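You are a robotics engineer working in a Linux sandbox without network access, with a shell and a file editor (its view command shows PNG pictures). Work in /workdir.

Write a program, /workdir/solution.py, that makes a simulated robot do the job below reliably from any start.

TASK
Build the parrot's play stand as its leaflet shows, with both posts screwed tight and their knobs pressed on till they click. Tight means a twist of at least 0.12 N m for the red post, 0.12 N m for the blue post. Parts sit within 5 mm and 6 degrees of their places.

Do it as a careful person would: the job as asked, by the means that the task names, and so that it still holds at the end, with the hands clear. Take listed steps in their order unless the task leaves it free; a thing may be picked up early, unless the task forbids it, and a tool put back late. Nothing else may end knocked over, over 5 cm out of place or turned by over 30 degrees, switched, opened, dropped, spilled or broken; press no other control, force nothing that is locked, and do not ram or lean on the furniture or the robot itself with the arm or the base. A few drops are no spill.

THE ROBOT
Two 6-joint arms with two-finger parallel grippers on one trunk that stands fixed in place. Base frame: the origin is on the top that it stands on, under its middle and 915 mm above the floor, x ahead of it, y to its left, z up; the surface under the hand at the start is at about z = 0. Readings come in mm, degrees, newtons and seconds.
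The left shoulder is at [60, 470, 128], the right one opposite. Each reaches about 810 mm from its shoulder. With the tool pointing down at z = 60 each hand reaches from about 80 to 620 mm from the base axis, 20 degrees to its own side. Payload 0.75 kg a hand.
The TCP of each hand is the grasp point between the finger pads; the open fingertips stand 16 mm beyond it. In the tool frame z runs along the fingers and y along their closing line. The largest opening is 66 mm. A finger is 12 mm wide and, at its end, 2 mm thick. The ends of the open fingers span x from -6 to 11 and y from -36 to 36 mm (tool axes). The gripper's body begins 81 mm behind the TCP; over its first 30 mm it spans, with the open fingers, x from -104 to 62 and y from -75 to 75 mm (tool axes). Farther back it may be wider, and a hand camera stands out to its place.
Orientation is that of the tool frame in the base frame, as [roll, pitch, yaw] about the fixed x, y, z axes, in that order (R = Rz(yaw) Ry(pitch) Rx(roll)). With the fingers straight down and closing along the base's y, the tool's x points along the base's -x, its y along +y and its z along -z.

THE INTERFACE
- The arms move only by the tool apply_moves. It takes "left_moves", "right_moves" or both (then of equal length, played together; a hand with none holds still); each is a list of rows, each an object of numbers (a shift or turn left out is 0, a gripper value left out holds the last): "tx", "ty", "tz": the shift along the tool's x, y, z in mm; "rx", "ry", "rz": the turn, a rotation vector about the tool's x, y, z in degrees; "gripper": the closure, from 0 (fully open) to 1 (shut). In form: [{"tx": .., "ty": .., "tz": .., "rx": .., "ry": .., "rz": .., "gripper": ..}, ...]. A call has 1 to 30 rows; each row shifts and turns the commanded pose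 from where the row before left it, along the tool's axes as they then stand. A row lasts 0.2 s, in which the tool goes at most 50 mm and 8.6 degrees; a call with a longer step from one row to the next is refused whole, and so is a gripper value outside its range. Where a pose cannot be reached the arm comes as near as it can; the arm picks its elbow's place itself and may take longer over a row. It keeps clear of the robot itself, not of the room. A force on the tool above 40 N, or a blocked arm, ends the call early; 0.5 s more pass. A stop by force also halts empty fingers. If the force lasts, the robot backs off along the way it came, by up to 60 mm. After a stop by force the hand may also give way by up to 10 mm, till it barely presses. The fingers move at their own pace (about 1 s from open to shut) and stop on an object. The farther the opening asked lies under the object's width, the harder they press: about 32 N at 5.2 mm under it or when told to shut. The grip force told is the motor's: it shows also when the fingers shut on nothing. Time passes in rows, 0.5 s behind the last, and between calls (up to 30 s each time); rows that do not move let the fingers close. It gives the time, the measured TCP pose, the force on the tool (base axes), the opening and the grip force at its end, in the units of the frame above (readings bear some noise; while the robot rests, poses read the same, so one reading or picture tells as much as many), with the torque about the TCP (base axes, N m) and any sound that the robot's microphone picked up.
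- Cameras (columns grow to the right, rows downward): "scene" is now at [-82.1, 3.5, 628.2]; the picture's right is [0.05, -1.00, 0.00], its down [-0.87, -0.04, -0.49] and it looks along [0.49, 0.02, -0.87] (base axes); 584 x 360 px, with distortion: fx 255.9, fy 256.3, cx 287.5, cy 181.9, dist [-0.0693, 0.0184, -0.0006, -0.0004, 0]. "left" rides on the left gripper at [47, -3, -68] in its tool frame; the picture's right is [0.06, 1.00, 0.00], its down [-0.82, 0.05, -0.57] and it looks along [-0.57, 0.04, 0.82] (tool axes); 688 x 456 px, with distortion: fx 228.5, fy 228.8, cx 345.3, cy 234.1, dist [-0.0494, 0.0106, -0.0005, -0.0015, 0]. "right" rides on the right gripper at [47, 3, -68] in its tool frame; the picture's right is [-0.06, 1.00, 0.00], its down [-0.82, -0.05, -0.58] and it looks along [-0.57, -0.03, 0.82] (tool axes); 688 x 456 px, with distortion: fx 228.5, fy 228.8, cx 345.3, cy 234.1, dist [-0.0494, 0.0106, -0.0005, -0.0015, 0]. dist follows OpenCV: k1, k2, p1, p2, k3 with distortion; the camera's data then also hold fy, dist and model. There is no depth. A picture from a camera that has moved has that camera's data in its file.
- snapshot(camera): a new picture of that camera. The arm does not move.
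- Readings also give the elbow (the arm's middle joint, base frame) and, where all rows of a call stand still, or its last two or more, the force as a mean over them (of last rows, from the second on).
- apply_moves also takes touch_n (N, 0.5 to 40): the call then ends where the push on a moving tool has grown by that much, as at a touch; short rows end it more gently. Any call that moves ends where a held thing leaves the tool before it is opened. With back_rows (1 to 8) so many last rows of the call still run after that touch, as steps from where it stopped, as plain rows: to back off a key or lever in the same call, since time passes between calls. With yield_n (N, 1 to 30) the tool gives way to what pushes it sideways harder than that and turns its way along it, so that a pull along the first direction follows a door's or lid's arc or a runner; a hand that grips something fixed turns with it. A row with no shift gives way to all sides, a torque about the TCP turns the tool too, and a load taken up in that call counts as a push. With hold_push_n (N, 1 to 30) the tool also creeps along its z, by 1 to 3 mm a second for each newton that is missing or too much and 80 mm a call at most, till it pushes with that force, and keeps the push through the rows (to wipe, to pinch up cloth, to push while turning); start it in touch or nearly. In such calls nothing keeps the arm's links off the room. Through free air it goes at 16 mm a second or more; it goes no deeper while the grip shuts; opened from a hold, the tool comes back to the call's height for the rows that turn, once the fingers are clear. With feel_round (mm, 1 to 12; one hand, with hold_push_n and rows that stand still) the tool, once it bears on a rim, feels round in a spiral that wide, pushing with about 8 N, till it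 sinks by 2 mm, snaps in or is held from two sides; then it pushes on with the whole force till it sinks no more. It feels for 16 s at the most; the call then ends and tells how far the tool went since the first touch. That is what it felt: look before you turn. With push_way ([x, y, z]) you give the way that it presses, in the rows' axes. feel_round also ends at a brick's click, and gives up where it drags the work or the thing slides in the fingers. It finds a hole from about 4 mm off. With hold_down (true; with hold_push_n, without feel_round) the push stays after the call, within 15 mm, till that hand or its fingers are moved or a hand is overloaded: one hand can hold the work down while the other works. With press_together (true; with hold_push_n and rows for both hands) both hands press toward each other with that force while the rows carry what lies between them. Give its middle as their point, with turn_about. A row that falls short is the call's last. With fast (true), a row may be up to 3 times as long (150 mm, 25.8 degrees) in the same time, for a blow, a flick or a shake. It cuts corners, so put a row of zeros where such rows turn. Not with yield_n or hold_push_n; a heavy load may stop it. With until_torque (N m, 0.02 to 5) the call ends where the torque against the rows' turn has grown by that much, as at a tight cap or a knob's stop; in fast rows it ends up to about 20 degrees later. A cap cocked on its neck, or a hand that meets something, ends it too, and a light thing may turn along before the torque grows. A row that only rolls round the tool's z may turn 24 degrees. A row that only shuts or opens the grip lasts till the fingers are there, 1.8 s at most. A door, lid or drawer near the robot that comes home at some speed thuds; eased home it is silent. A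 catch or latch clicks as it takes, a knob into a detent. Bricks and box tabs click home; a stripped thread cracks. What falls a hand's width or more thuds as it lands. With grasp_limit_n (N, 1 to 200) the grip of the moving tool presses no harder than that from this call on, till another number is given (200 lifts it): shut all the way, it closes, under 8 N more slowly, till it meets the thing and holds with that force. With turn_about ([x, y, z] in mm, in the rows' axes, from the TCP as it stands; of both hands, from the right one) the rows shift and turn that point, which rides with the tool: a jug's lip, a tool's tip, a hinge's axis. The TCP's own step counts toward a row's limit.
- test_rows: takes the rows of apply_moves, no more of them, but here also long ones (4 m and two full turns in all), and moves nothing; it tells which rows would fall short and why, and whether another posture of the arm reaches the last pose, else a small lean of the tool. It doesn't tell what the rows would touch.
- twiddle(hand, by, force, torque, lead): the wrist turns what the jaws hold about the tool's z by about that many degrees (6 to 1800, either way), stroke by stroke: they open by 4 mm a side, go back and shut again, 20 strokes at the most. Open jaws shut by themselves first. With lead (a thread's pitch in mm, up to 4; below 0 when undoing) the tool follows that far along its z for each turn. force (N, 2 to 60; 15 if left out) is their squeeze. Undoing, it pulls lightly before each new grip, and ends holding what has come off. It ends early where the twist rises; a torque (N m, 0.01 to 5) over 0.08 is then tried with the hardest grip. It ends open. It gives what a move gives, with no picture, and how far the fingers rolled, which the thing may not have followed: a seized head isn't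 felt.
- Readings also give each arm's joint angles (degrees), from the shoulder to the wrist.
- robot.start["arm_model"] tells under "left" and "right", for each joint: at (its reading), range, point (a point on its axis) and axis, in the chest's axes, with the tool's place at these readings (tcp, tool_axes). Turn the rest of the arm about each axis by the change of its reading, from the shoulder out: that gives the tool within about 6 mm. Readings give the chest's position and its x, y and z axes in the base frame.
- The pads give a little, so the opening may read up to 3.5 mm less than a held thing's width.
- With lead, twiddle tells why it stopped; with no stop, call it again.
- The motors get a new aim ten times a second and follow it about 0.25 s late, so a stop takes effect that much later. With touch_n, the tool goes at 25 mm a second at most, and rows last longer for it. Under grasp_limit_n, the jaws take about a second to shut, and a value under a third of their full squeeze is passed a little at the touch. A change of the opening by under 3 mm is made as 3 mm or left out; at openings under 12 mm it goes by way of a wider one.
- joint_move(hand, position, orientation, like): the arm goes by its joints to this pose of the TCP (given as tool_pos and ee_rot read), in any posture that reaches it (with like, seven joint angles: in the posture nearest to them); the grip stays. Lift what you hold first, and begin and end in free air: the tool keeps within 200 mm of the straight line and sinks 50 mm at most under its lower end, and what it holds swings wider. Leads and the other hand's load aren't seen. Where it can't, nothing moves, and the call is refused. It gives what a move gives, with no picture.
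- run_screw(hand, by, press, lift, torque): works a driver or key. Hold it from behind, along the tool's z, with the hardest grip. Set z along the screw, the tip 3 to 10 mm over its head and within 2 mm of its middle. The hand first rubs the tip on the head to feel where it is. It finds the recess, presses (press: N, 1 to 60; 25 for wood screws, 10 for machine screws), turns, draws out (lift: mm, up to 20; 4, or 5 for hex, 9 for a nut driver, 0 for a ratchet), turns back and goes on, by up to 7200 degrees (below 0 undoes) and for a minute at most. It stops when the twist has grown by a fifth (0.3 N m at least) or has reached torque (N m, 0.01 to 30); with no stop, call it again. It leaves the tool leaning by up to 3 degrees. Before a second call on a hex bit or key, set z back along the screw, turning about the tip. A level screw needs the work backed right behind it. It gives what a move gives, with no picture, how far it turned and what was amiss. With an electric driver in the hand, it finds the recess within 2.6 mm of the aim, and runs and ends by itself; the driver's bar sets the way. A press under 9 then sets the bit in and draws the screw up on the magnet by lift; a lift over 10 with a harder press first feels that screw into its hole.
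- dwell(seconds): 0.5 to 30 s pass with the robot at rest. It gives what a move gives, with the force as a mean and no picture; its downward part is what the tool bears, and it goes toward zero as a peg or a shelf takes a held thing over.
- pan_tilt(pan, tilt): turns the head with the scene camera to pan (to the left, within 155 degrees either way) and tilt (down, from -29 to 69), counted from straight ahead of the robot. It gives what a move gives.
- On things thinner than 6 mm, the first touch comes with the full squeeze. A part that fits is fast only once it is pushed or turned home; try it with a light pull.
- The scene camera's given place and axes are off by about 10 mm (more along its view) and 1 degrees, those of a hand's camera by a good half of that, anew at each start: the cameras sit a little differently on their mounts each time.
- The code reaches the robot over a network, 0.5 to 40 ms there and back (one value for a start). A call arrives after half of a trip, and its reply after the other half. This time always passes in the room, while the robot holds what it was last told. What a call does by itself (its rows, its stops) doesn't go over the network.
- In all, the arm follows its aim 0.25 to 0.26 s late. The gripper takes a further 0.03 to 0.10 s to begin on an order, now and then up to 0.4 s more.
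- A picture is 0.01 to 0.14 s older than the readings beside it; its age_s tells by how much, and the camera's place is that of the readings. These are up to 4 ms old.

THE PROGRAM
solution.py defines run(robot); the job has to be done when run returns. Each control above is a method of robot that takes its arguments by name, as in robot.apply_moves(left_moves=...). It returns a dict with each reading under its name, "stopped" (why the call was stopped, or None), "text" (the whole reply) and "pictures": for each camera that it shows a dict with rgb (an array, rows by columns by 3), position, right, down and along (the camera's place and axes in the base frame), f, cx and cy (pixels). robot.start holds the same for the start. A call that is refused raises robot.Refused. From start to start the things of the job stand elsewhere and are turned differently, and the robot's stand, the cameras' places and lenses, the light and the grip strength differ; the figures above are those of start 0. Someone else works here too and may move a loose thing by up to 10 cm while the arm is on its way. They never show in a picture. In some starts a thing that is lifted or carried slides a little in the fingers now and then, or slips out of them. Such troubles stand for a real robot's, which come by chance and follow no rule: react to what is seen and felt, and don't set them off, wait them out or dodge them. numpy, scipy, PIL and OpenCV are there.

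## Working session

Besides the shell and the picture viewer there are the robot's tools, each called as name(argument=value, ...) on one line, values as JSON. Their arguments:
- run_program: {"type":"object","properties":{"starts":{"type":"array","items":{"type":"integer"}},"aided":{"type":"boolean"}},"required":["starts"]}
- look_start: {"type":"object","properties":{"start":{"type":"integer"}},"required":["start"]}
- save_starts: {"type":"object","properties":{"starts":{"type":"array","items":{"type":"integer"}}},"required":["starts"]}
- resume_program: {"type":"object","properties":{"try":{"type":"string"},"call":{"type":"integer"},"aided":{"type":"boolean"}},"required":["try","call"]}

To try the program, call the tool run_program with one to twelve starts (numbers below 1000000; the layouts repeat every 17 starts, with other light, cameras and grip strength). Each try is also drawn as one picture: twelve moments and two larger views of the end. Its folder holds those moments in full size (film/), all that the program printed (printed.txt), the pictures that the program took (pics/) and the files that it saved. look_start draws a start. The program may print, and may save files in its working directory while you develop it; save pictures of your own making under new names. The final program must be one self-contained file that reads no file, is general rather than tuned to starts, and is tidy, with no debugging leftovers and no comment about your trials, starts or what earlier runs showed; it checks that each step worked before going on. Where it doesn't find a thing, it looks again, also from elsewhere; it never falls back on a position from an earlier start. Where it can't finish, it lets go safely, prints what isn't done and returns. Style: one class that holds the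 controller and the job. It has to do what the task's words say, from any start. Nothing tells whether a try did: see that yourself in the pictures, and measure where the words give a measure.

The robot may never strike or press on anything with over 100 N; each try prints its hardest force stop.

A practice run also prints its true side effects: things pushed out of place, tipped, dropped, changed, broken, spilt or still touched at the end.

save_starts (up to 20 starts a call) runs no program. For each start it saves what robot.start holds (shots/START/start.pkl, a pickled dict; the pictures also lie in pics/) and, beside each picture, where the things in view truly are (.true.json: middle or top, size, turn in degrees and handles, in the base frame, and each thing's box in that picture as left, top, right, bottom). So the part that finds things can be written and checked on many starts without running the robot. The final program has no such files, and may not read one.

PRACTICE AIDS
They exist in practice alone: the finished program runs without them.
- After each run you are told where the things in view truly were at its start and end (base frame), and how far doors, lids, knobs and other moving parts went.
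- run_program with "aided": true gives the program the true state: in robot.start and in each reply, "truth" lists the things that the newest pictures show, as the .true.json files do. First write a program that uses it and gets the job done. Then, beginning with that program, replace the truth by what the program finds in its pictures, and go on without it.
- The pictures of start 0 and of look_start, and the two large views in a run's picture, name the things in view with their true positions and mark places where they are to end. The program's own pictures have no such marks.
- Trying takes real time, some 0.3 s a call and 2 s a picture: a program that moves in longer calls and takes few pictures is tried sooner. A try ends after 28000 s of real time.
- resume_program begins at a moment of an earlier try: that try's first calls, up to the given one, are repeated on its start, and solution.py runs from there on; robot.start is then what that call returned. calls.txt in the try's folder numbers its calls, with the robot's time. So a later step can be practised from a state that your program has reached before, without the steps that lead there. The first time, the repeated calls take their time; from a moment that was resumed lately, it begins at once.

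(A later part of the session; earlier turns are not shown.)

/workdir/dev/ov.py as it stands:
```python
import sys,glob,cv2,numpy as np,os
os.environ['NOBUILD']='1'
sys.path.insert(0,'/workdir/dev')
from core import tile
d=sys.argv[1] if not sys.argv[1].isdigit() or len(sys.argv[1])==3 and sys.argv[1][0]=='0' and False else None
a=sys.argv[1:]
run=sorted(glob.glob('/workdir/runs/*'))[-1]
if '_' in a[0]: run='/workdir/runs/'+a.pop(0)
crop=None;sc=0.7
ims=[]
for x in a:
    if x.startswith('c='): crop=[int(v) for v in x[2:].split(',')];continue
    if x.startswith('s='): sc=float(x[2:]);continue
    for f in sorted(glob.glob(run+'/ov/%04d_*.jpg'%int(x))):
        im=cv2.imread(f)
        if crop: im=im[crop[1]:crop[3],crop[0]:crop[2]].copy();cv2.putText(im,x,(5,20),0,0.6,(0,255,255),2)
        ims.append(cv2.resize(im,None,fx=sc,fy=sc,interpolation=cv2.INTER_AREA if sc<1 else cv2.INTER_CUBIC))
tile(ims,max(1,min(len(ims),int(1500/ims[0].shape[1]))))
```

```bash
cd /workdir; awk '$1>=570 && $1<=584' runs/051_start69/out.txt | cut -c1-200 | head -30; echo ...;  awk '$1>=712 && $1<=775' runs/051_start69/out.txt | cut -c1-220 | head -70; cat dev/cupt.py
```

```text
 570   771   look right [ 0.2   0.15 -0.19  0.03 -0.    0.01] bb:93/116 gr:57/35 s1:71/48 s2:80/82
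 571   771   look left [-0.12 -0.04 -0.17  0.05  0.02 -0.01] bb:93/229 yr:79/48 pp:98/48 s1:93/122 s2:92/110
 571   771 rim [-0.33 -1.08 -0.33 -1.7  -1.16  0.32 -0.35] 0.05
 573   776   look right [ 0.05 -0.07  0.24 -0.04  0.01 -0.02] bb:95/114 gr:97/35 s1:77/43 s2:73/78
 574   776   look left [ 0.26  0.12 -0.27  0.08  0.    0.05] bb:92/227 yr:77/48 pp:100/48 s1:92/123 s2:90/98
 574   776 rim [-0.45 -0.32 -0.45 -0.76 -1.25  0.38 -2.87] -2.39
 576   779   look right [ 0.21  0.41  0.18  0.04  0.01 -0.01] bb:96/116 yr:30/26 gr:95/24 s1:77/44 s2:81/76
 577   779   look left [-0.07 -0.17  0.62 -0.16 -0.06  0.01] bb:91/231 yr:75/48 pp:98/68 s1:92/123 s2:91/103
 577   779 rim [-0.13  0.02 -0.13  0.08  0.03  0.24 -2.93] -2.64
 580   782   look right [ 0.14 -0.08 -0.29 -0.14  0.15 -0.01] bb:87/178 rp:90/22 yr:58/51 gr:78/41 s1:64/133 s2:52/106
 581   782   look left [-0.07  0.01 -0.02  0.01  0.01 -0.01] bb:94/231 yr:78/48 pp:96/72 s1:95/123 s2:12/136
 581   782 left at [-0.51 -0.04 -0.39  0.95 -2.91 -0.47] 0.53 106.08
 581   782 CHECKPOINT DONE side 2 real 1556
 582   782   look scene [-0.    0.04  0.   -0.   -0.   -0.  ] bb:93/122 pp:40/58 s1:85/50 s2:52/42
 582   782 scene bb:93/122 r1:88/35 r2:70/34 r3:86/35 r4:88/35 c1:86/34 c2:83/34
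 582   782 way rung 1 0.09 right [ 2.5  0.  10. ]
...
 712   936   look scene [-0.   -0.    0.01  0.    0.    0.  ] bb:80/128 bp:90/30 gr:48/22 pp:84/56 s1:88/26 s2:80/42 r1:66/37 r2:76/36 r3:47/36
 712   936 scene bb:80/128 c2:93/34
 714   942   look scene [-0.02 -0.01  0.01  0.   -0.    0.  ] bb:74/161 rp:93/28 bp:90/30 yr:55/22 gr:50/22 pp:69/86 s1:81/46 s2:82/44 r1:65/37 r2:73/36 r3:55/36 r4:57/37 c1:93/34
 714   942 hand over 0.16 [100.  60.   0.] left
 716   953   look scene [-0.02 -0.01  0.01  0.   -0.    0.  ] bb:73/161 rp:93/28 bp:90/30 yr:56/22 gr:50/22 pp:71/85 s1:81/46 s2:81/44 r1:65/37 r2:72/36 r3:54/36 r4:58/37 c1:92/34
 716   953 scene bb:73/161 c2:84/28
 717   953   look left [-0.38  0.61  0.83 -0.1   0.02  0.01] bb:79/84 rp:97/58 yr:55/28 s1:97/33
 717   953 left bb:79/84 c2:72/117
 719   955   look left [ 0.17 -0.02  0.71  0.01  0.06  0.02] bb:82/81 rp:92/28
 719   955 at hand 0.83 109.0
 719   955   miss [-0.6  -0.63 -0.61 -0.62  0.02  0.24 -0.91] 0.87
 721   957   look left [-0.28 -0.11  0.01  0.    0.01  0.08] bb:77/72
 721   957   miss [ 0.13 -1.43  0.09 -1.39  0.18  0.06 -0.02] 1.44
 722   958 gripped cup 2 50.4 28.9
 724   960   look left [-0.08 -0.01 -0.04 -0.02  0.   -0.01] bb:81/63 rp:91/23 c2:75/87
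 724   960 in hand [ 0.66  0.   -1.14  0.04 -0.32  0.13]
 726   964   look left [-0.31  0.1   0.94  0.15 -0.05  0.1 ] bb:90/59 c2:79/87
 726   964 slid [-0.3   0.02  0.34  0.38 -0.4   0.04] 0.79 87.0
 727   964   look left [-0.18  0.04  0.11  0.02 -0.01  0.01] bb:91/59 c2:81/87
 727   964   miss [-1.2  -0.7  -1.2  -0.7  -0.19  0.54 11.27] 1.39
 729   965   look left [-0.11  0.28  0.06  0.01 -0.02  0.03] bb:90/59 c2:82/87
 729   965   miss [ 1.01 -1.28  1.01 -1.28  0.36  0.06  1.04] 1.63
 733   970   look left [-0.23  0.21 -0.64  0.17  0.03  0.07] bb:89/85 c1:91/35
 734   970   look left [-0.21  0.22 -0.06 -0.02 -0.11 -0.02] bb:91/85 c1:77/35
 734   970 way cup 2 0.1 right [ 2.5  0.  35. ]
 737   980   look scene [ 0.02  0.01  0.02  0.    0.   -0.  ] bb:92/53 pp:72/85
 737   980 scene bb:92/53 c2:90/26
 738   980   look right [-0.88 -0.24  1.15 -0.04  0.18 -0.12] bb:81/149 yr:61/58 s1:76/39 c1:64/88
 738   980 right bb:81/149 c2:84/108
 740   982   look right [-0.03 -0.12  0.25  0.01  0.04 -0.02] bb:83/85 c1:71/63
 740   982 at hand 0.85 104.0
 740   982   miss [-0.79  1.03 -0.78  1.07  0.36  0.18  1.81] 1.33
 742   984   look right [ 0.57 -0.05  0.2  -0.02  0.02 -0.  ] 
 742   984   miss [ 0.68  0.95  0.65  0.87  0.06 -0.27  1.37] 1.17
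 743   986 gripped cup 2 51.2 29.0
 745   987   look right [ 0.11 -0.39 -0.38  0.06  0.01 -0.05] bb:75/90 c1:64/62 c2:76/81
 745   987 in hand [ 0.85  0.24  1.39  0.03 -0.1   0.05]
 747   992   look right [-0.44 -1.36 -0.91  0.03 -0.17  0.05] bb:91/111 gr:72/49 s1:75/58 s2:3/62 r1:81/30 r2:90/70 r3:90/58 c2:81/79
 747   992 slid [ 0.41 -0.08 -1.21  0.24  0.6  -0.01] 0.81 79.0
 747   992 CHECKPOINT hover real 1976
 748   992   look right [-0.   -0.01 -0.04  0.03 -0.02  0.01] bb:85/111 gr:68/49 s1:67/58 s2:3/62 r1:74/30 r2:87/70 r3:86/58 c2:83/79
 748   992   aim [-1.72 -4.9  -1.72 -4.9  -0.87 -0.25 14.6 ] 5.19
 750   994   look right [-0.29  0.34  0.07  0.1  -0.03  0.03] bb:74/112 gr:75/48 s1:80/39 s2:1/59 r1:75/30 r2:88/68 r3:89/48 c2:78/79
 750   994   aim [ 0.17  0.18  0.17  0.18 -1.11  0.1   4.61] 0.24
 752   996   look right [ 0.21 -0.1   0.33  0.04 -0.03 -0.05] bb:80/118 gr:75/45 s1:76/31 s2:4/45 r1:72/31 r2:83/67 r3:71/20 c2:74/79
 752   996 rim [-0.04 -1.06 -0.04 -1.06 -2.61  0.74 -3.8 ] -3.8
 754   997   look right [-0.11 -0.21 -0.2   0.01  0.02 -0.01] bb:96/115 gr:76/42 s1:73/29 s2:2/43 r1:80/29 r2:78/60 r3:88/22 c1:100/20 c2:72/79
 754   997 rim [ 0.02  1.33  0.02  1.33  0.25 -0.11 -2.56] -2.56
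 755   997    TRUTH treat cup [ 210. -189.   43.] -150.0 0
 757  1000   look right [ 0.13  0.22 -0.06  0.   -0.06  0.05] bb:88/150 gr:65/51 s1:58/72 s2:8/84 r1:91/75 r2:90/72 r3:93/61 r4:44/26 c1:87/30 c2:79/103
 757  1000 left at [ 0.13  1.29  0.97 -0.    0.28  0.06] 0.8 103.0
 757  1000 CHECKPOINT DONE cup 2 real 1993
 760  1007   look left [-0.87  0.79  0.4  -0.09 -0.12 -0.06] bb:89/229 rp:92/48 bp:88/39 yr:82/46 pp:91/115 s1:84/92 s2:41/69 r1:92/48 r2:84/48 r3:100/49 r4:80/50 c1:79/76 c2:80/31
 763  1015   look right [-0.77 -0.05 -0.01 -0.04 -0.04  0.02] bb:84/252 rp:81/38 bp:89/52 gr:84/42 pp:74/107 s1:68/69 s2:36/89 r1:88/53 r2:90/52 r3:85/50 r4:57/48 c1:82/34 c2:85/77
 763  1015 inspect {'base': 0.9, 'red post': 0.92, 'blue post': 0.9, 'red knob': 1.0, 'blue knob': 1.0, 'yellow ring': 0.82, 'perch': 0.92, 'side 1': 0.85, 'side 2': 0.42, 'rung 1': 0.92, 'rung 2': 0.9, 'rung 3': 1.0, 'r
 764  1015   look scene [-0.01 -0.    0.02  0.    0.    0.  ] bb:72/158 rp:91/28 bp:90/30 yr:53/22 gr:49/22 pp:74/85 s1:82/46 s2:80/44 r1:66/37 r2:72/38 r3:54/36 r4:58/37 c1:97/34 c2:73/33
 764  1015 scene bb:72/158
 766  1018   look scene [-0.01 -0.    0.01  0.   -0.    0.  ] bb:72/158 rp:92/28 bp:90/30 yr:55/22 gr:51/22 pp:72/85 s1:83/46 s2:83/44 r1:65/37 r2:73/38 r3:55/36 r4:58/37 c1:96/34 c2:74/33
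 766  1018 TROUBLE no hand can take the side 2 to its place
 766  1018 CHECKPOINT trouble real 2018
 768  1024   look right [-0.03 -0.01  0.58 -0.01 -0.   -0.  ] bb:82/283 rp:87/42 bp:95/36 rk:100/27 bk:100/48 gr:74/46 pp:89/145 s1:42/71 s2:34/78 r1:88/68 r2:79/68 r3:92/70 r4:43/71 c1:82/40 c2:78/104
 770  1026   look right [-0.35 -0.02 -0.42 -0.02 -0.    0.04] bb:89/246 rp:95/52 bp:95/60 rk:87/31 gr:81/52 pp:75/119 s1:61/74 s2:42/103 r1:95/55 r2:76/71 r3:80/72 r4:56/69 c1:87/22 c2:74/116
 773  1034   look left [-0.07  0.16  0.04 -0.07 -0.13  0.06] bb:94/188 rp:97/91 bp:96/48 bk:100/29 yr:69/67 pp:91/93 s1:87/122 s2:38/116 r1:88/81 r2:85/78 r3:94/77 r4:94/64 c1:76/55 c2:84/54
import sys,glob,pickle,os
os.environ['NOBUILD']='1'
sys.path.insert(0,'/workdir/dev')
from hooks import *
run,a,b=sys.argv[1],int(sys.argv[2]),int(sys.argv[3]);key=sys.argv[4] if len(sys.argv)>4 else 'cup'
for n in range(a,b+1):
    f='/workdir/runs/%s/lk/%d.pkl'%(run,n)
    if os.path.exists(f):
        d=pickle.load(open(f,'rb'))
        print(n,[(t['name'],t['centre'],t['tilt']) for t in d['truth'] if key in t['name']])
```

```bash
cd /workdir; python3 dev/cupt.py 051_start69 574 584 side;  python3 dev/cupt.py 051_start69 757 764 side; python3 dev/ov.py 051_start69 s=0.72 577 580 581 760 763 768
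```

```text
574 [('ladder side', [236.0, -44.0, 77.0], 0), ('ladder side', [236.0, -122.0, 89.0], 11)]
576 [('ladder side', [236.0, -44.0, 77.0], 0), ('ladder side', [236.0, -134.0, 77.0], 0)]
577 [('ladder side', [236.0, -44.0, 77.0], 0), ('ladder side', [236.0, -134.0, 77.0], 0)]
580 [('ladder side', [236.0, -44.0, 77.0], 0), ('ladder side', [236.0, -134.0, 77.0], 0)]
581 [('ladder side', [236.0, -44.0, 77.0], 0), ('ladder side', [236.0, -134.0, 77.0], 0)]
582 [('ladder side', [236.0, -44.0, 77.0], 0), ('ladder side', [236.0, -134.0, 77.0], 0)]
757 [('ladder side', [236.0, -44.0, 77.0], 0), ('ladder side', [236.0, -134.0, 77.0], 0)]
760 [('ladder side', [236.0, -44.0, 77.0], 0), ('ladder side', [236.0, -134.0, 77.0], 0)]
763 [('ladder side', [236.0, -44.0, 77.0], 0), ('ladder side', [236.0, -134.0, 77.0], 0)]
764 [('ladder side', [236.0, -44.0, 77.0], 0), ('ladder side', [236.0, -134.0, 77.0], 0)]
```

View /workdir/dev/c.png

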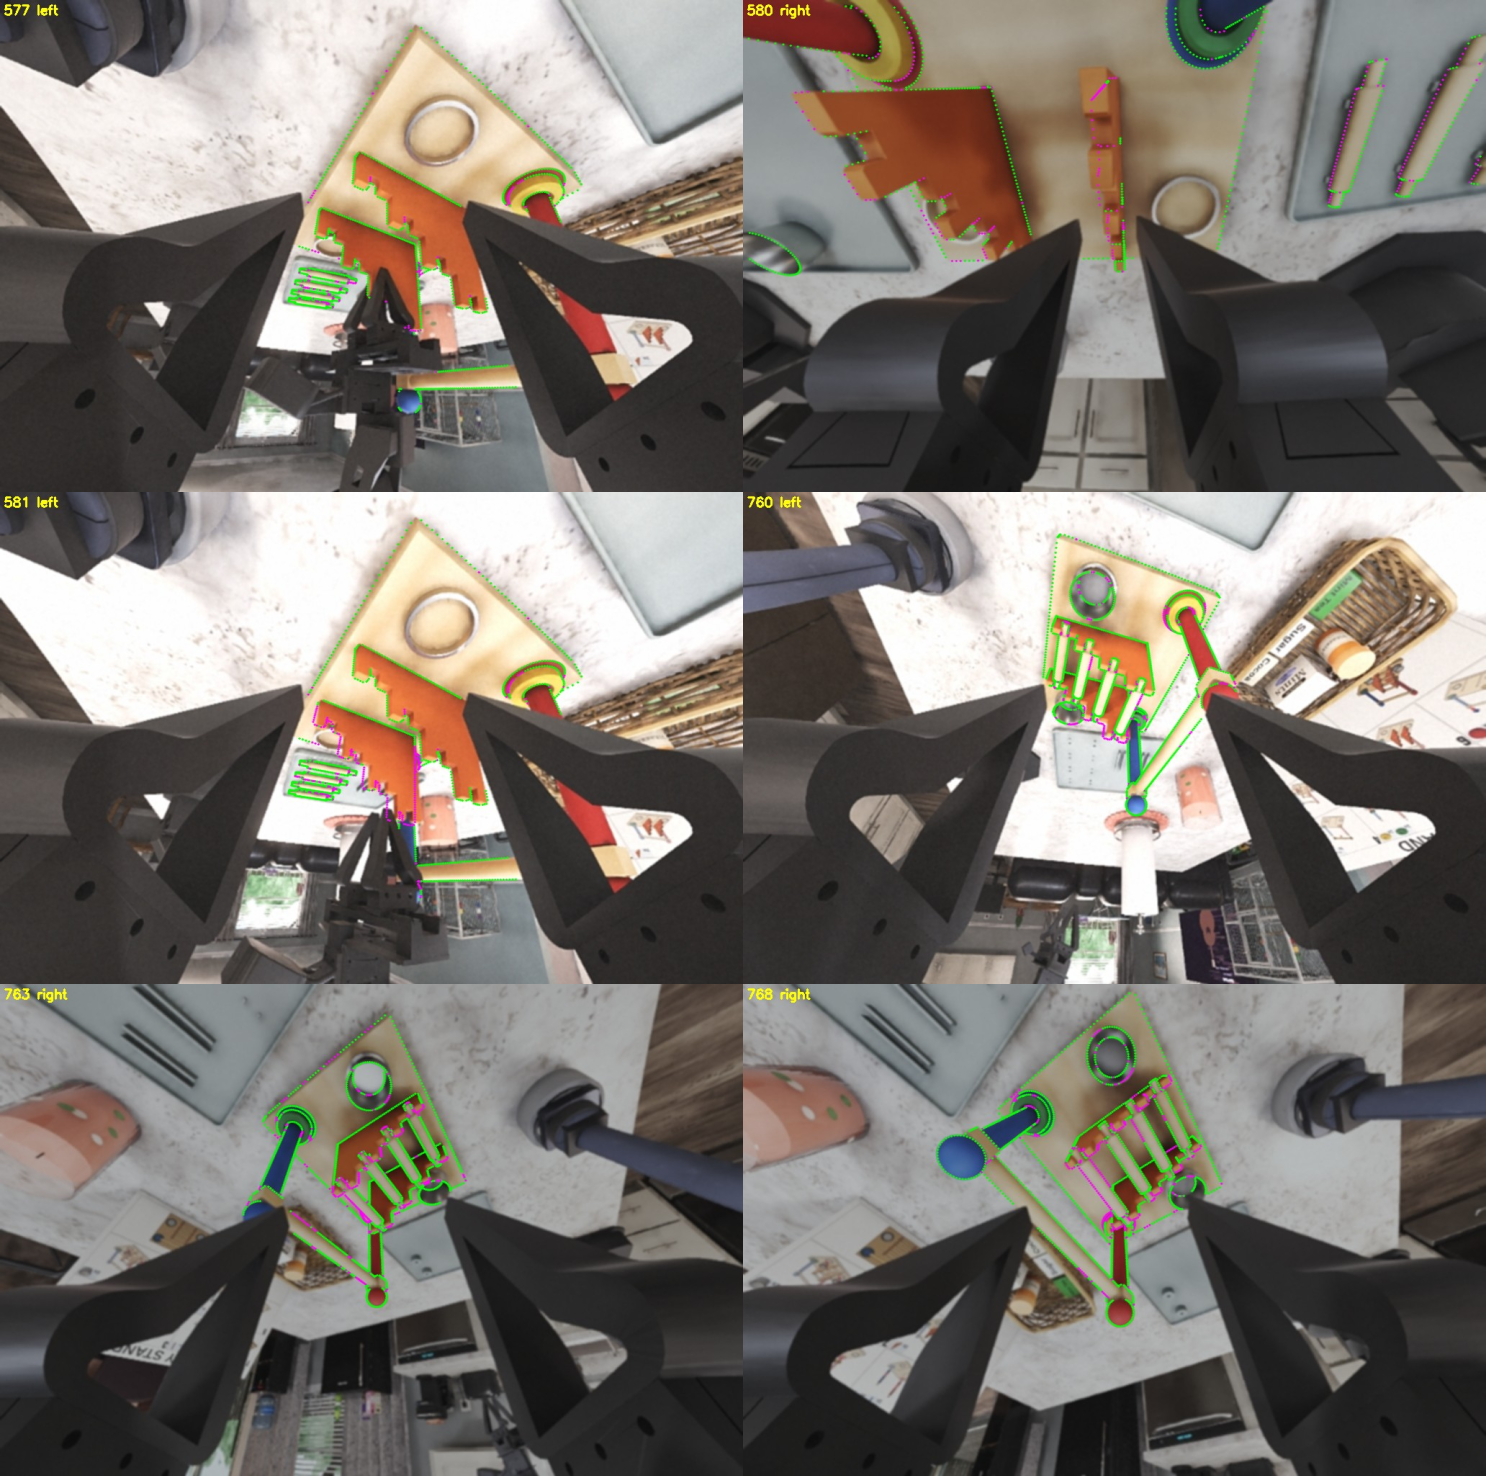

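```bash
cd /workdir; grep -h "left at" runs/051_start66/out.txt | cut -c1-150 | head -5; echo; awk '$1>=478 && $1<=502' runs/051_start65/out.txt | cut -c1-200 | head -50; echo; awk '$1>=560 && $1<=720' runs/051_start65/out.txt | grep -v "look " | cut -c1-150 | head -90
```

```text
  52    73 left at [ 0.28 -0.13  6.58 -0.03 -0.05  0.39] 0.95 149.15
 130   178 left at [ 0.31  0.07  6.94 -0.11  0.01  0.07] 0.89 133.8
 224   308 left at [ 0.26 -0.19 -0.4   0.07 -0.56  0.08] 0.79 50.4
 274   361 left at [ 4.66 -2.99 -0.61 -0.42  1.5   0.1 ] 0.57 44.15
 317   412 left at [ 0.16  0.53 -0.53  0.61 -0.32  0.29] 0.97 149.18

 478   617    TEXT apply_moves heard: snap
 478   619 bear 24 [-0.6, 0.6, 22.3] [ 0.47  0.14 -2.69  0.86 -0.61 -0.17]
 480   621   look right [-0.17  0.01 -0.04  0.05 -0.02 -0.02] bb:89/378 bk:100/38 yr:86/29 gr:85/41 pp:60/44
 480   621 knob at [ -0.19  -0.17   1.91   1.08  -0.34 134.71]
 480   621 CHECKPOINT DONE blue knob real 1199
 481   621   look scene [ 0.06 -0.04  0.05  0.    0.01  0.  ] bb:81/236 rp:92/25 bp:92/27 yr:52/21 gr:47/20 pp:90/82
 481   621 scene bb:81/236 s1:82/62 s2:77/56 r1:94/34 r2:96/34 r3:95/34 r4:85/34 c1:88/33 c2:89/33
 481   621 way side 1 1.15 right [ 0.   14.59 84.35]
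 483   626   look scene [ 0.02 -0.01  0.02  0.    0.    0.  ] bb:81/236 rp:94/25 bp:93/27 yr:50/21 gr:48/20 pp:88/82
 483   626 scene bb:81/236 s1:81/62 s2:81/56 r1:92/34 r2:94/34 r3:88/34 r4:88/34 c1:87/33 c2:92/33
 484   626   look right [-0.02  1.05  0.29 -0.07  0.02  0.11] bb:100/34
 484   626 right bb:100/34 s1:99/124 s2:90/99 r1:93/91 r2:94/89 r3:84/4 r4:75/15 c1:0/0 c2:0/0
 486   628   look right [-0.22 -0.35  0.04 -0.06 -0.05 -0.04] 
 486   628 at hand 0.99 147.28
 486   628   miss [ 3.08  0.6   3.14  0.33 -0.14 -0.14 -1.19] 3.15
 488   630   look right [-0.07  0.15 -0.05  0.01 -0.03 -0.01] 
 488   630   miss [ 0.29  0.33  0.26  0.44 -0.15  0.46 -1.15] 0.51
 490   632   look right [-0.14  0.62 -0.05  0.07  0.04  0.09] 
 490   632   miss [ 0.87  1.28  0.88  1.22  0.08  0.24 -1.39] 1.55
 492   633   look right [ 0.18 -0.58  0.2  -0.03 -0.02 -0.06] 
 492   633   miss [-0.08  0.16 -0.1   0.23 -0.2   0.36 -0.79] 0.25
 493   635 gripped side 1 7.0 33.2
 495   636   look right [ 0.1   0.1  -0.04 -0.04 -0.04  0.01] s1:43/85
 495   636 in hand [-6.63  0.49 27.07 -0.25 -0.12 -0.08]
 498   639   look right [-0.06  0.16  0.03 -0.03  0.    0.05] 
 498   639 TROUBLE the side 1 has slid back to where it was
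 498   639 CHECKPOINT trouble real 1229
 501   646   look right [-0.34 -0.7   0.06  0.01  0.01 -0.11] bb:88/399 rp:90/41 bp:98/34 rk:97/27 bk:95/48 yr:64/32 gr:72/44 pp:96/137

 563   727 left at [ 0.32  0.52 -0.13  0.35 -0.02  0.02] 0.94 129.35
 563   727 CHECKPOINT DONE side 1 real 1420
 564   727 scene bb:84/149 s2:0/0 r1:92/34 r2:91/26 r3:80/21 r4:78/13 c1:87/33 c2:88/33
 564   727 way side 2 2.29 right [ 0.  14.5 85. ]
 568   742 scene bb:79/197 s2:83/61 r1:91/34 r2:93/34 r3:88/34 r4:86/34 c1:89/33 c2:89/33
 569   742 right bb:0/0 s2:99/113 r1:91/95 r2:97/89 r3:98/79 r4:0/0 c1:0/0 c2:0/0
 571   744 at hand 0.93 114.72
 571   744   miss [ 1.3  -2.09  1.31 -2.12 -0.18 -0.18  0.61] 2.49
 573   747   miss [ 0.81  1.    0.83  0.86  0.19  0.03 -0.94] 1.28
 574   748 gripped side 2 7.0 33.2
 576   750 in hand [-10.16   0.03  -5.37  -0.01  -4.19  -0.01]
 580   768 slid [-0.07  0.11 -0.04  0.01 -0.02 -0.05] 0.87 30.0
 580   768 CHECKPOINT hover real 1488
 583   772   aim [ 7.74  2.45  7.55  1.45  9.73 -3.93 12.33] 8.11
 586   776   aim [-1.06 -2.8  -1.05 -2.1  -0.01  0.06  7.39] 3.0
 589   777   aim [-0.07 -0.5  -0.07 -0.18  0.39 -0.11  6.96] 0.5
 592   779 rim [ 0.59 -0.01  0.59  0.22  0.24 -0.27  0.11] 0.44
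 595   783 rim [ 0.86 -0.33  0.83 -0.35 -0.04 -1.18 -1.03] 0.41
 598   787 rim [ 0.72  0.43  0.69 -0.17  0.2  -1.1  -0.83] 0.52
 601   791 rim [ 0.51  0.51  0.49  0.4   0.23 -0.91 -0.6 ] 0.51
 604   793   aim [ 0.1   0.42  0.09 -0.16  0.4  -1.48  8.98] 0.44
 607   794 rim [-0.53 -0.25 -0.55 -1.55 -0.52  0.3  -0.12] 0.24
 610   798 rim [-0.87 -0.51 -0.88 -0.88 -1.17  0.61  0.01] 0.74
 613   803 rim [-0.82 -0.81 -0.83 -0.02 -1.4   0.72  0.17] 1.05
 616   807 rim [-1.28  0.16 -1.3   0.53 -1.65  0.93 -0.06] 1.07
 619   808   aim [-2.77  1.54 -2.79  1.71 -1.71  0.68  6.85] 3.27
 622   810   aim [ 2.   -0.26  1.99 -1.14  0.32 -0.13  4.98] 2.3
 625   811   aim [0.24 0.34 0.23 0.21 0.6  0.25 4.86] 0.42
 628   813 rim [ 0.04 -1.06  0.04 -0.98  0.2   0.18  0.69] 0.91
 631   817 rim [-0.47 -0.27 -0.47 -0.53  0.3   0.36  0.49] 0.94
 634   821 rim [-0.75  0.55 -0.76  0.04  0.14  0.5   0.67] 1.29
 637   826 rim [-0.92  0.73 -0.93  0.55  0.02  0.66  0.66] 1.47
 640   827   aim [-2.09 -1.58 -2.11 -1.32 -0.24  0.61  6.86] 2.62
 643   829   aim [-0.74 -0.52 -0.75  0.17  0.1   0.27  7.06] 0.91
 646   830 rim [-0.31 -0.91 -0.31 -1.31 -0.37  0.5   0.78] 1.38
 649   834 rim [-0.51  0.2  -0.53 -0.55 -0.99  0.62  0.92] 1.67
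 652   839 rim [-0.45  0.91 -0.46  0.12 -1.16  0.66  0.93] 1.72
 655   843 rim [-0.24  0.03 -0.25 -0.11 -1.7   0.58  0.81] 1.51
 658   844   aim [ 1.71  2.79  1.7   3.27 -1.5   0.57  5.7 ] 3.69
 661   846   aim [ 0.14  0.18  0.14  0.47  0.01 -0.07  3.99] 0.49
 664   848 rim [-0.42 -1.19 -0.43 -1.55 -0.19  0.51  0.23] 0.86
 667   852 rim [-0.47 -1.1  -0.47 -1.19 -0.28  0.58  0.15] 0.86
 670   856 rim [-0.52 -0.01 -0.53  0.15 -0.66  0.78  0.13] 1.07
 673   860 rim [-0.54  0.23 -0.56  0.61 -0.8   0.86  0.15] 1.19
 676   862   aim [-3.07  0.15 -3.09  0.98 -0.69  0.64  8.62] 3.25
 679   863   aim [-0.28  0.31 -0.28  1.12 -1.03  0.19  5.74] 1.16
 682   865 rim [-0.33 -1.03 -0.33 -0.97 -1.6   0.22  0.76] 1.01
 685   869 rim [-0.59  0.21 -0.6  -0.76 -1.64  0.3   0.65] 0.99
 688   873 rim [-0.9   0.78 -0.92 -0.08 -1.87  0.5   0.68] 1.27
 691   878 rim [-1.    1.24 -1.01  0.49 -2.08  0.55  0.77] 1.42
 694   879   aim [ 0.3   1.37  0.29  1.04 -2.18  0.51  6.94] 1.4
 697   881   aim [ 0.43 -0.23  0.44 -0.13 -0.25 -0.24  5.49] 0.49
 700   882 rim [-0.87 -1.57 -0.88 -2.19 -0.77  0.5   0.35] 0.95
 703   886 rim [-0.99 -0.92 -1.   -1.6  -0.74  0.52  0.32] 0.94
 706   891 rim [-1.55 -0.42 -1.57 -0.36 -1.03  0.97  0.12] 1.29
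 709   895 rim [-0.46 -4.02 -0.5  -0.45 -2.29  0.87 -0.12] 0.96
 712   896 TROUBLE the side 2 does not go in
 712   896 CHECKPOINT trouble real 1925
 720   918 slid [-0.2  -0.32 -0.38  0.3  -0.18  0.24] 0.5 16.0
 720   918 CHECKPOINT hover real 1962
```

```bash
cd /workdir; awk '$1>=166 && $1<=200' runs/051_start71/out.txt | cut -c1-200 | head -50; for d in runs/0[45]*; do echo -n "$(grep -c ' mount ' $d/out.txt) "; done; echo; grep -h TROUBLE runs/04[7-9]*/out.txt runs/05*/out.txt | sed 's/^ *[0-9]* *[0-9]* //' | sort | uniq -c | sort -rn | cut -c1-200
```

```text
 166   246   look scene [ 0.19  0.13  0.03 -0.01  0.01 -0.  ] bb:91/254 rp:83/48 bp:81/49
 166   246 scene bb:91/254 rk:100/15 bk:100/15 yr:84/20 gr:100/28 pp:69/93 s1:82/62 s2:85/65 r1:83/35 r2:95/35 r3:87/35 r4:88/35 c1:86/35 c2:77/36
 166   246 way yellow ring 4.99 right [-6.34  0.   17.63]
 170   254   look scene [ 0.08  0.1   0.   -0.01  0.01 -0.  ] bb:91/254 rp:86/48 bp:89/49
 170   254 scene bb:91/254 rk:100/15 bk:100/15 yr:82/20 gr:100/28 pp:74/93 s1:81/62 s2:86/65 r1:86/35 r2:91/35 r3:91/35 r4:92/35 c1:84/35 c2:77/36
 171   254   look right [ 0.32 -0.24 -1.83  0.36  0.24  0.11] bb:72/96 rp:12/24 bp:90/34
 171   254 right bb:72/96 rk:0/0 bk:0/0 yr:90/76 gr:0/0 pp:41/4 s1:91/136 s2:85/95 r1:70/89 r2:87/98 r3:73/73 r4:87/32 c1:0/0 c2:0/0
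 173   258   look right [-0.18  0.42 -0.15  0.03  0.    0.02] bb:58/29 bp:90/38
 173   258 at hand 0.7 59.99
 173   258   miss [-1.21 -0.9  -1.18 -0.79 -0.28 -0.08  0.54] 1.51
 175   260   look right [ 0.12 -0.1   0.34 -0.02 -0.08  0.06] rp:97/33 bp:12/52
 175   260   miss [ 0.63  0.27  0.61  0.21 -0.21 -0.09  0.1 ] 0.68
 176   262 gripped yellow ring 43.2 29.9
 178   263   look right [-0.22 -0.09 -0.18  0.09  0.06 -0.08] bb:71/30 yr:93/44
 178   263 in hand [-0.43  0.16 -0.48  0.14 -0.33  0.05]
 178   263 TROUBLE the right arm finds no clear way
 178   263 CHECKPOINT trouble real 476
 183   280   look left [ 0.12 -0.54 -0.82  0.1   0.03  0.1 ] bb:96/408 rp:93/106 bp:90/82
 183   280 TROUBLE the right arm finds no clear way
 183   280 CHECKPOINT trouble real 506
 186   286   look left [-0.08 -0.25  0.22 -0.03 -0.03 -0.04] bb:95/405 rp:93/102 bp:87/82
 188   292   look right [-0.73 -1.41 -1.21 -0.3   0.08  0.23] bb:88/269 rp:96/64 yr:77/44
 188   292 slid [ 0.11 -0.03 -0.06 -0.04  0.27  0.06] 0.78 44.32
 189   292   look right [ 0.   -0.04 -0.04 -0.   -0.    0.01] bb:89/269 rp:96/64 yr:81/43
 189   292   miss [-0.88 -0.67 -0.88 -0.67  0.18  0.41  9.94] 1.11
 191   294   look right [ 0.16  0.23  0.74  0.04  0.03 -0.1 ] bb:79/210 rp:95/89 yr:65/36
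 191   294   miss [-0.78 -0.28 -0.78 -0.28 -1.78  6.9  -2.22] 0.83
 193   296   look right [ 0.1  -0.3  -0.13 -0.01 -0.1   0.04] bb:78/202 rp:96/78 bp:100/23 yr:73/37
 193   296   miss [ 0.65  1.26  0.65  1.26 -0.27  0.78  0.02] 1.42
 197   300   look right [ 0.63  0.51  0.05 -0.04 -0.    0.06] bb:66/183 rp:98/122
 198   300   look right [-0.06 -0.08  0.01 -0.    0.01 -0.01] bb:65/183 rp:98/122
 199   300   look scene [ 0.04  0.26 -0.01 -0.01  0.    0.  ] bb:91/219 rp:87/48 bp:90/49
 199   300 scene bb:91/219 rk:100/15 bk:100/15 yr:90/23 gr:100/28 pp:75/93 s1:85/62 s2:82/65 r1:89/35 r2:92/35 r3:89/35 r4:96/27 c1:80/35 c2:77/36
 199   300 way yellow ring 5.0 left [-6.34  0.   17.63]
0 0 0 0 0 0 0 0 0 0 0 0 0 0 0 0 0 0   2 2 2 2 2 2 2 2 2 2 2 2 2 2 2 2 2 2 2 2 2 2 2 2 2 2 2 2 2 51 2 2 2 2 2 2 2 2 2 2 2 
      6 TROUBLE the fingers have missed the blue post
      6 TROUBLE the cup 1 is nowhere to be seen
      5 TROUBLE the right arm finds no clear way
      4 TROUBLE the side 2 is nowhere to be seen
      3 TROUBLE the right hand does not get where it should
      3 TROUBLE the blue knob does not go in
      3 TROUBLE no hand can take the yellow ring to its place
      2 TROUBLE there is no room to put the blue knob down
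      2 TROUBLE the yellow ring is nowhere to be seen
      2 TROUBLE the yellow ring has slipped out of the fingers
      2 TROUBLE the yellow ring has not stayed in its place
      2 TROUBLE the side 2 does not go in
      2 TROUBLE the side 1 has slid back to where it was
      2 TROUBLE the red knob has slipped out of the fingers
      2 TROUBLE the perch has slipped out of the fingers
      2 TROUBLE the green ring is not where it was
      2 TROUBLE the green ring has slipped out of the fingers
      2 TROUBLE the green ring has not stayed in its place
      2 TROUBLE the blue knob has slipped out of the fingers
      1 TROUBLE the yellow ring is not where it was
      1 TROUBLE the side 2 is not where it was
      1 TROUBLE the side 2 has slid back to where it was
      1 TROUBLE the side 1 does not go in
      1 TROUBLE the rung 4 has slipped out of the fingers
      1 TROUBLE the rung 3 has slipped out of the fingers
      1 TROUBLE the rung 2 is not where it was
      1 TROUBLE the rung 2 has slipped out of the fingers
      1 TROUBLE the rung 1 has slipped out of the fingers
      1 TROUBLE the left hand is far from where it should be
      1 TROUBLE the green ring has turned too far in the fingers
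      1 TROUBLE the cup 2 has slipped out of the fingers
      1 TROUBLE the cup 2 has not stayed in its place
      1 TROUBLE the cup 1 has slipped out of the fingers
      1 TROUBLE the blue knob is not where it was
      1 TROUBLE stopped in row 9 (right hand): the force on the tool passed its limit at 40 N (the readings are from after the stop); the commanded pose is now the measured one
      1 TROUBLE stopped in row 6 (left hand): the force on the tool passed its limit at 53 N (the readings are from after the stop); the commanded pose is now the measured one
      1 TROUBLE stopped in row 11 (right hand): the force on the tool passed its limit at 40 N (the readings are from after the stop); the commanded pose is now the measured one
      1 TROUBLE no hand can take the side 2 to its place
      1 TROUBLE a pose is out of reach
      1 TROUBLE a part has been movedgrep: runs/044_start35/out.txt: No such file or directory
grep: runs/044_start41/out.txt: No such file or directory
```

```bash
cd /workdir; awk '$1>=574 && $1<=600' runs/051_start65/out.txt | cut -c1-170; python3 dev/cupt.py 051_start65 576 600 side | cut -c1-150; awk '$1>=712 && $1<=830' runs/051_start65/out.txt | grep -v "look " | cut -c1-150 | head -50; python3 dev/ov.py 051_start65 s=0.72 576 580 582 583 591 592
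```

```text
 574   748 gripped side 2 7.0 33.2
 576   750   look right [ 0.01 -0.06  0.05  0.05  0.07  0.01] 
 576   750 in hand [-10.16   0.03  -5.37  -0.01  -4.19  -0.01]
 580   768   look right [ 0.93  0.3  -0.05  0.01  0.09 -0.03] bb:95/126 yr:57/52 gr:97/42 s1:94/92 s2:86/30
 580   768 slid [-0.07  0.11 -0.04  0.01 -0.02 -0.05] 0.87 30.0
 580   768 CHECKPOINT hover real 1488
 582   772   look right [-0.22 -0.02  0.21 -0.03 -0.01  0.04] bb:96/126 yr:55/52 gr:95/42 s1:89/88 s2:86/30
 583   772   look left [-1.48 -1.1  -0.51  0.01  0.06  0.08] bb:86/272 rp:96/24 yr:72/54 pp:94/47 s1:90/116 s2:84/130
 583   772   aim [ 7.74  2.45  7.55  1.45  9.73 -3.93 12.33] 8.11
 585   776   look right [-0.01 -0.39  0.24 -0.07 -0.01 -0.  ] bb:94/109 gr:93/32 s1:90/52
 586   776   look left [ 0.02 -0.06 -0.18 -0.03 -0.02 -0.04] bb:87/284 rp:92/23 yr:73/53 pp:97/29 s1:88/116 s2:88/120
 586   776   aim [-1.06 -2.8  -1.05 -2.1  -0.01  0.06  7.39] 3.0
 588   777   look right [ 0.16  0.44  0.05  0.08 -0.02  0.05] bb:94/111 gr:97/34 s1:90/53
 589   777   look left [-0.08 -0.23  0.1  -0.08 -0.03 -0.  ] bb:84/246 rp:80/23 yr:70/53 pp:96/27 s1:89/116 s2:89/120
 589   777   aim [-0.07 -0.5  -0.07 -0.18  0.39 -0.11  6.96] 0.5
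 591   779   look right [-0.08  0.18 -0.35 -0.    0.05 -0.02] bb:97/105 gr:96/30 s1:93/42
 592   779   look left [-0.03  0.21 -0.27  0.09  0.03  0.05] bb:81/246 rp:80/22 yr:70/53 pp:100/41 s1:89/116 s2:85/118
 592   779 rim [ 0.59 -0.01  0.59  0.22  0.24 -0.27  0.11] 0.44
 594   783   look right [ 0.02 -0.06  0.3  -0.05 -0.01 -0.03] bb:96/104 gr:96/26 s1:90/41
 595   783   look left [ 0.12  0.05  0.53 -0.07 -0.06  0.04] bb:82/247 rp:84/22 yr:70/53 pp:95/41 s1:86/116 s2:86/107
 595   783 rim [ 0.86 -0.33  0.83 -0.35 -0.04 -1.18 -1.03] 0.41
 597   787   look right [ 0.16  0.09 -0.01 -0.    0.02  0.02] bb:97/100 gr:96/25 s1:90/40
 598   787   look left [-0.01  0.02 -0.22  0.03  0.03  0.  ] bb:82/247 rp:82/20 yr:71/52 pp:93/41 s1:87/116 s2:87/106
 598   787 rim [ 0.72  0.43  0.69 -0.17  0.2  -1.1  -0.83] 0.52
 600   791   look right [ 0.04  0.13 -0.21  0.02  0.03 -0.01] bb:95/99 gr:88/25 s1:90/41
576 [('ladder side', [236.0, -44.0, 77.0], 0), ('ladder side', [425.0, -365.0, 101.0], 0)]
580 [('ladder side', [236.0, -44.0, 77.0], 0), ('ladder side', [240.0, -133.0, 105.0], 4)]
582 [('ladder side', [236.0, -44.0, 77.0], 0), ('ladder side', [239.0, -133.0, 104.0], 4)]
583 [('ladder side', [236.0, -44.0, 77.0], 0), ('ladder side', [239.0, -133.0, 104.0], 4)]
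585 [('ladder side', [236.0, -44.0, 77.0], 0), ('ladder side', [234.0, -126.0, 99.0], 10)]
586 [('ladder side', [236.0, -44.0, 77.0], 0), ('ladder side', [234.0, -126.0, 99.0], 10)]
588 [('ladder side', [236.0, -44.0, 77.0], 0), ('ladder side', [235.0, -124.0, 99.0], 9)]
589 [('ladder side', [236.0, -44.0, 77.0], 0), ('ladder side', [235.0, -124.0, 99.0], 9)]
591 [('ladder side', [236.0, -44.0, 77.0], 0), ('ladder side', [235.0, -122.0, 92.0], 10)]
592 [('ladder side', [236.0, -44.0, 77.0], 0), ('ladder side', [235.0, -122.0, 92.0], 10)]
594 [('ladder side', [236.0, -44.0, 77.0], 0), ('ladder side', [234.0, -123.0, 91.0], 10)]
595 [('ladder side', [236.0, -44.0, 77.0], 0), ('ladder side', [234.0, -123.0, 91.0], 10)]
597 [('ladder side', [236.0, -44.0, 77.0], 0), ('ladder side', [234.0, -122.0, 91.0], 10)]
598 [('ladder side', [236.0, -44.0, 77.0], 0), ('ladder side', [234.0, -122.0, 91.0], 10)]
600 [('ladder side', [236.0, -44.0, 77.0], 0), ('ladder side', [234.0, -122.0, 91.0], 10)]
 712   896 TROUBLE the side 2 does not go in
 712   896 CHECKPOINT trouble real 1925
 720   918 slid [-0.2  -0.32 -0.38  0.3  -0.18  0.24] 0.5 16.0
 720   918 CHECKPOINT hover real 1962
 723   921   aim [-0.65  6.32 -0.68  4.78 10.99  0.24 16.38] 6.35
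 726   924   aim [ 0.62 -0.62  0.62 -0.63  0.42  0.07  5.69] 0.88
 729   925 rim [ 0.08 -1.63  0.08 -1.95 -0.09  0.17  0.22] 0.43
 732   930 rim [-0.94 -0.47 -0.96 -1.41 -0.43  0.57  0.16] 0.85
 735   934 rim [-1.07  0.29 -1.09  0.65 -0.57  0.95 -0.1 ] 1.06
 738   938 rim [-0.43  0.14 -0.45 -0.46 -0.66  0.87 -1.89] -0.83
 741   942 rim [-0.38  0.17 -0.38 -0.33 -0.64  0.39 -2.28] -1.8
 744   947 rim [-0.24  0.48 -0.25 -0.25 -0.84  0.31 -2.53] -2.16
 747   948   aim [-0.62  1.35 -0.63  0.92 -0.67  0.23  7.27] 1.49
 750   950 rim [-1.29 -2.63 -1.3  -1.99 -1.66  0.76  0.42] 1.33
 753   954 rim [-1.05 -2.07 -1.06 -0.91 -2.23  0.7   0.11] 0.96
 756   958 rim [-0.71  0.5  -0.74  0.09 -2.3   1.16 -0.84] 0.55
 759   962 rim [-0.34 -0.01 -0.35 -0.16 -2.61  0.81 -1.54] -0.58
 762   964   aim [-0.36  3.76 -0.39  3.21 -2.47  0.83  7.83] 3.77
 765   966   aim [ 0.3   0.39  0.3   0.24  0.15 -0.05  6.47] 0.5
 768   967 rim [-0.69 -1.94 -0.69 -1.91 -0.49  0.32  0.19] 0.57
 771   972 rim [-1.18 -1.37 -1.19 -1.17 -0.73  0.66  0.26] 1.06
 774   976 rim [-1.25 -0.41 -1.26  0.11 -0.78  0.73  0.09] 0.98
 777   980 rim [-1.53  0.98 -1.56  1.45 -0.8   1.14 -0.25] 1.14
 780   982   aim [-2.44  1.22 -2.46  1.42 -0.9   0.62  7.72] 2.84
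 783   983   aim [-1.76 -0.87 -1.78 -0.33 -1.72  0.64  4.83] 1.96
 786   985   aim [ 0.88 -0.18  0.88 -0.44  0.12 -0.05  5.7 ] 0.98
 789   986 rim [ 0.56 -2.72  0.56 -2.62 -0.49 -0.27  0.58] 0.92
 792   991 rim [-0.12 -0.68 -0.13 -1.52 -0.47  0.16  0.46] 0.65
 795   995 rim [-0.25  0.21 -0.26 -0.25 -0.38  0.34  0.19] 0.61
 798   999 rim [-0.3   0.19 -0.31  0.17 -0.45  0.48 -0.04] 0.53
 801  1001   aim [ 1.62  2.37  1.62  2.35 -0.28 -0.11  9.18] 2.87
 804  1002   aim [-0.61  0.76 -0.62  0.98 -1.04  0.53  5.62] 1.16
 807  1004 rim [-0.54 -2.13 -0.54 -1.67 -1.87  0.39  0.22] 0.7
 810  1008 rim [ 0.15 -0.87  0.15 -1.08 -2.24  0.17 -0.26] -0.07
 813  1012 rim [-0.12 -0.14 -0.13 -0.04 -2.11  0.62 -0.41] 0.34
 816  1017 rim [ 0.16  0.39  0.15 -0.06 -2.41  0.25 -2.39] -2.11
 819  1021 rim [ 0.37 -0.19  0.37 -0.02 -2.5   0.18 -2.42] -2.22
 822  1024 rim [-0.21  0.53 -0.21  0.1  -0.29  0.22 -2.58] -2.31
 826  1028 left at [ 0.33 -0.81  0.04 -0.63 -0.   -0.25] 0.9 130.86
 826  1028 CHECKPOINT DONE side 2 real 2283
 827  1028 scene bb:92/132 r1:90/34 r2:92/34 r3:90/34 r4:77/34 c1:86/33 c2:86/24
 827  1028 way rung 1 0.07 right [ 2.5  0.  10. ]
```

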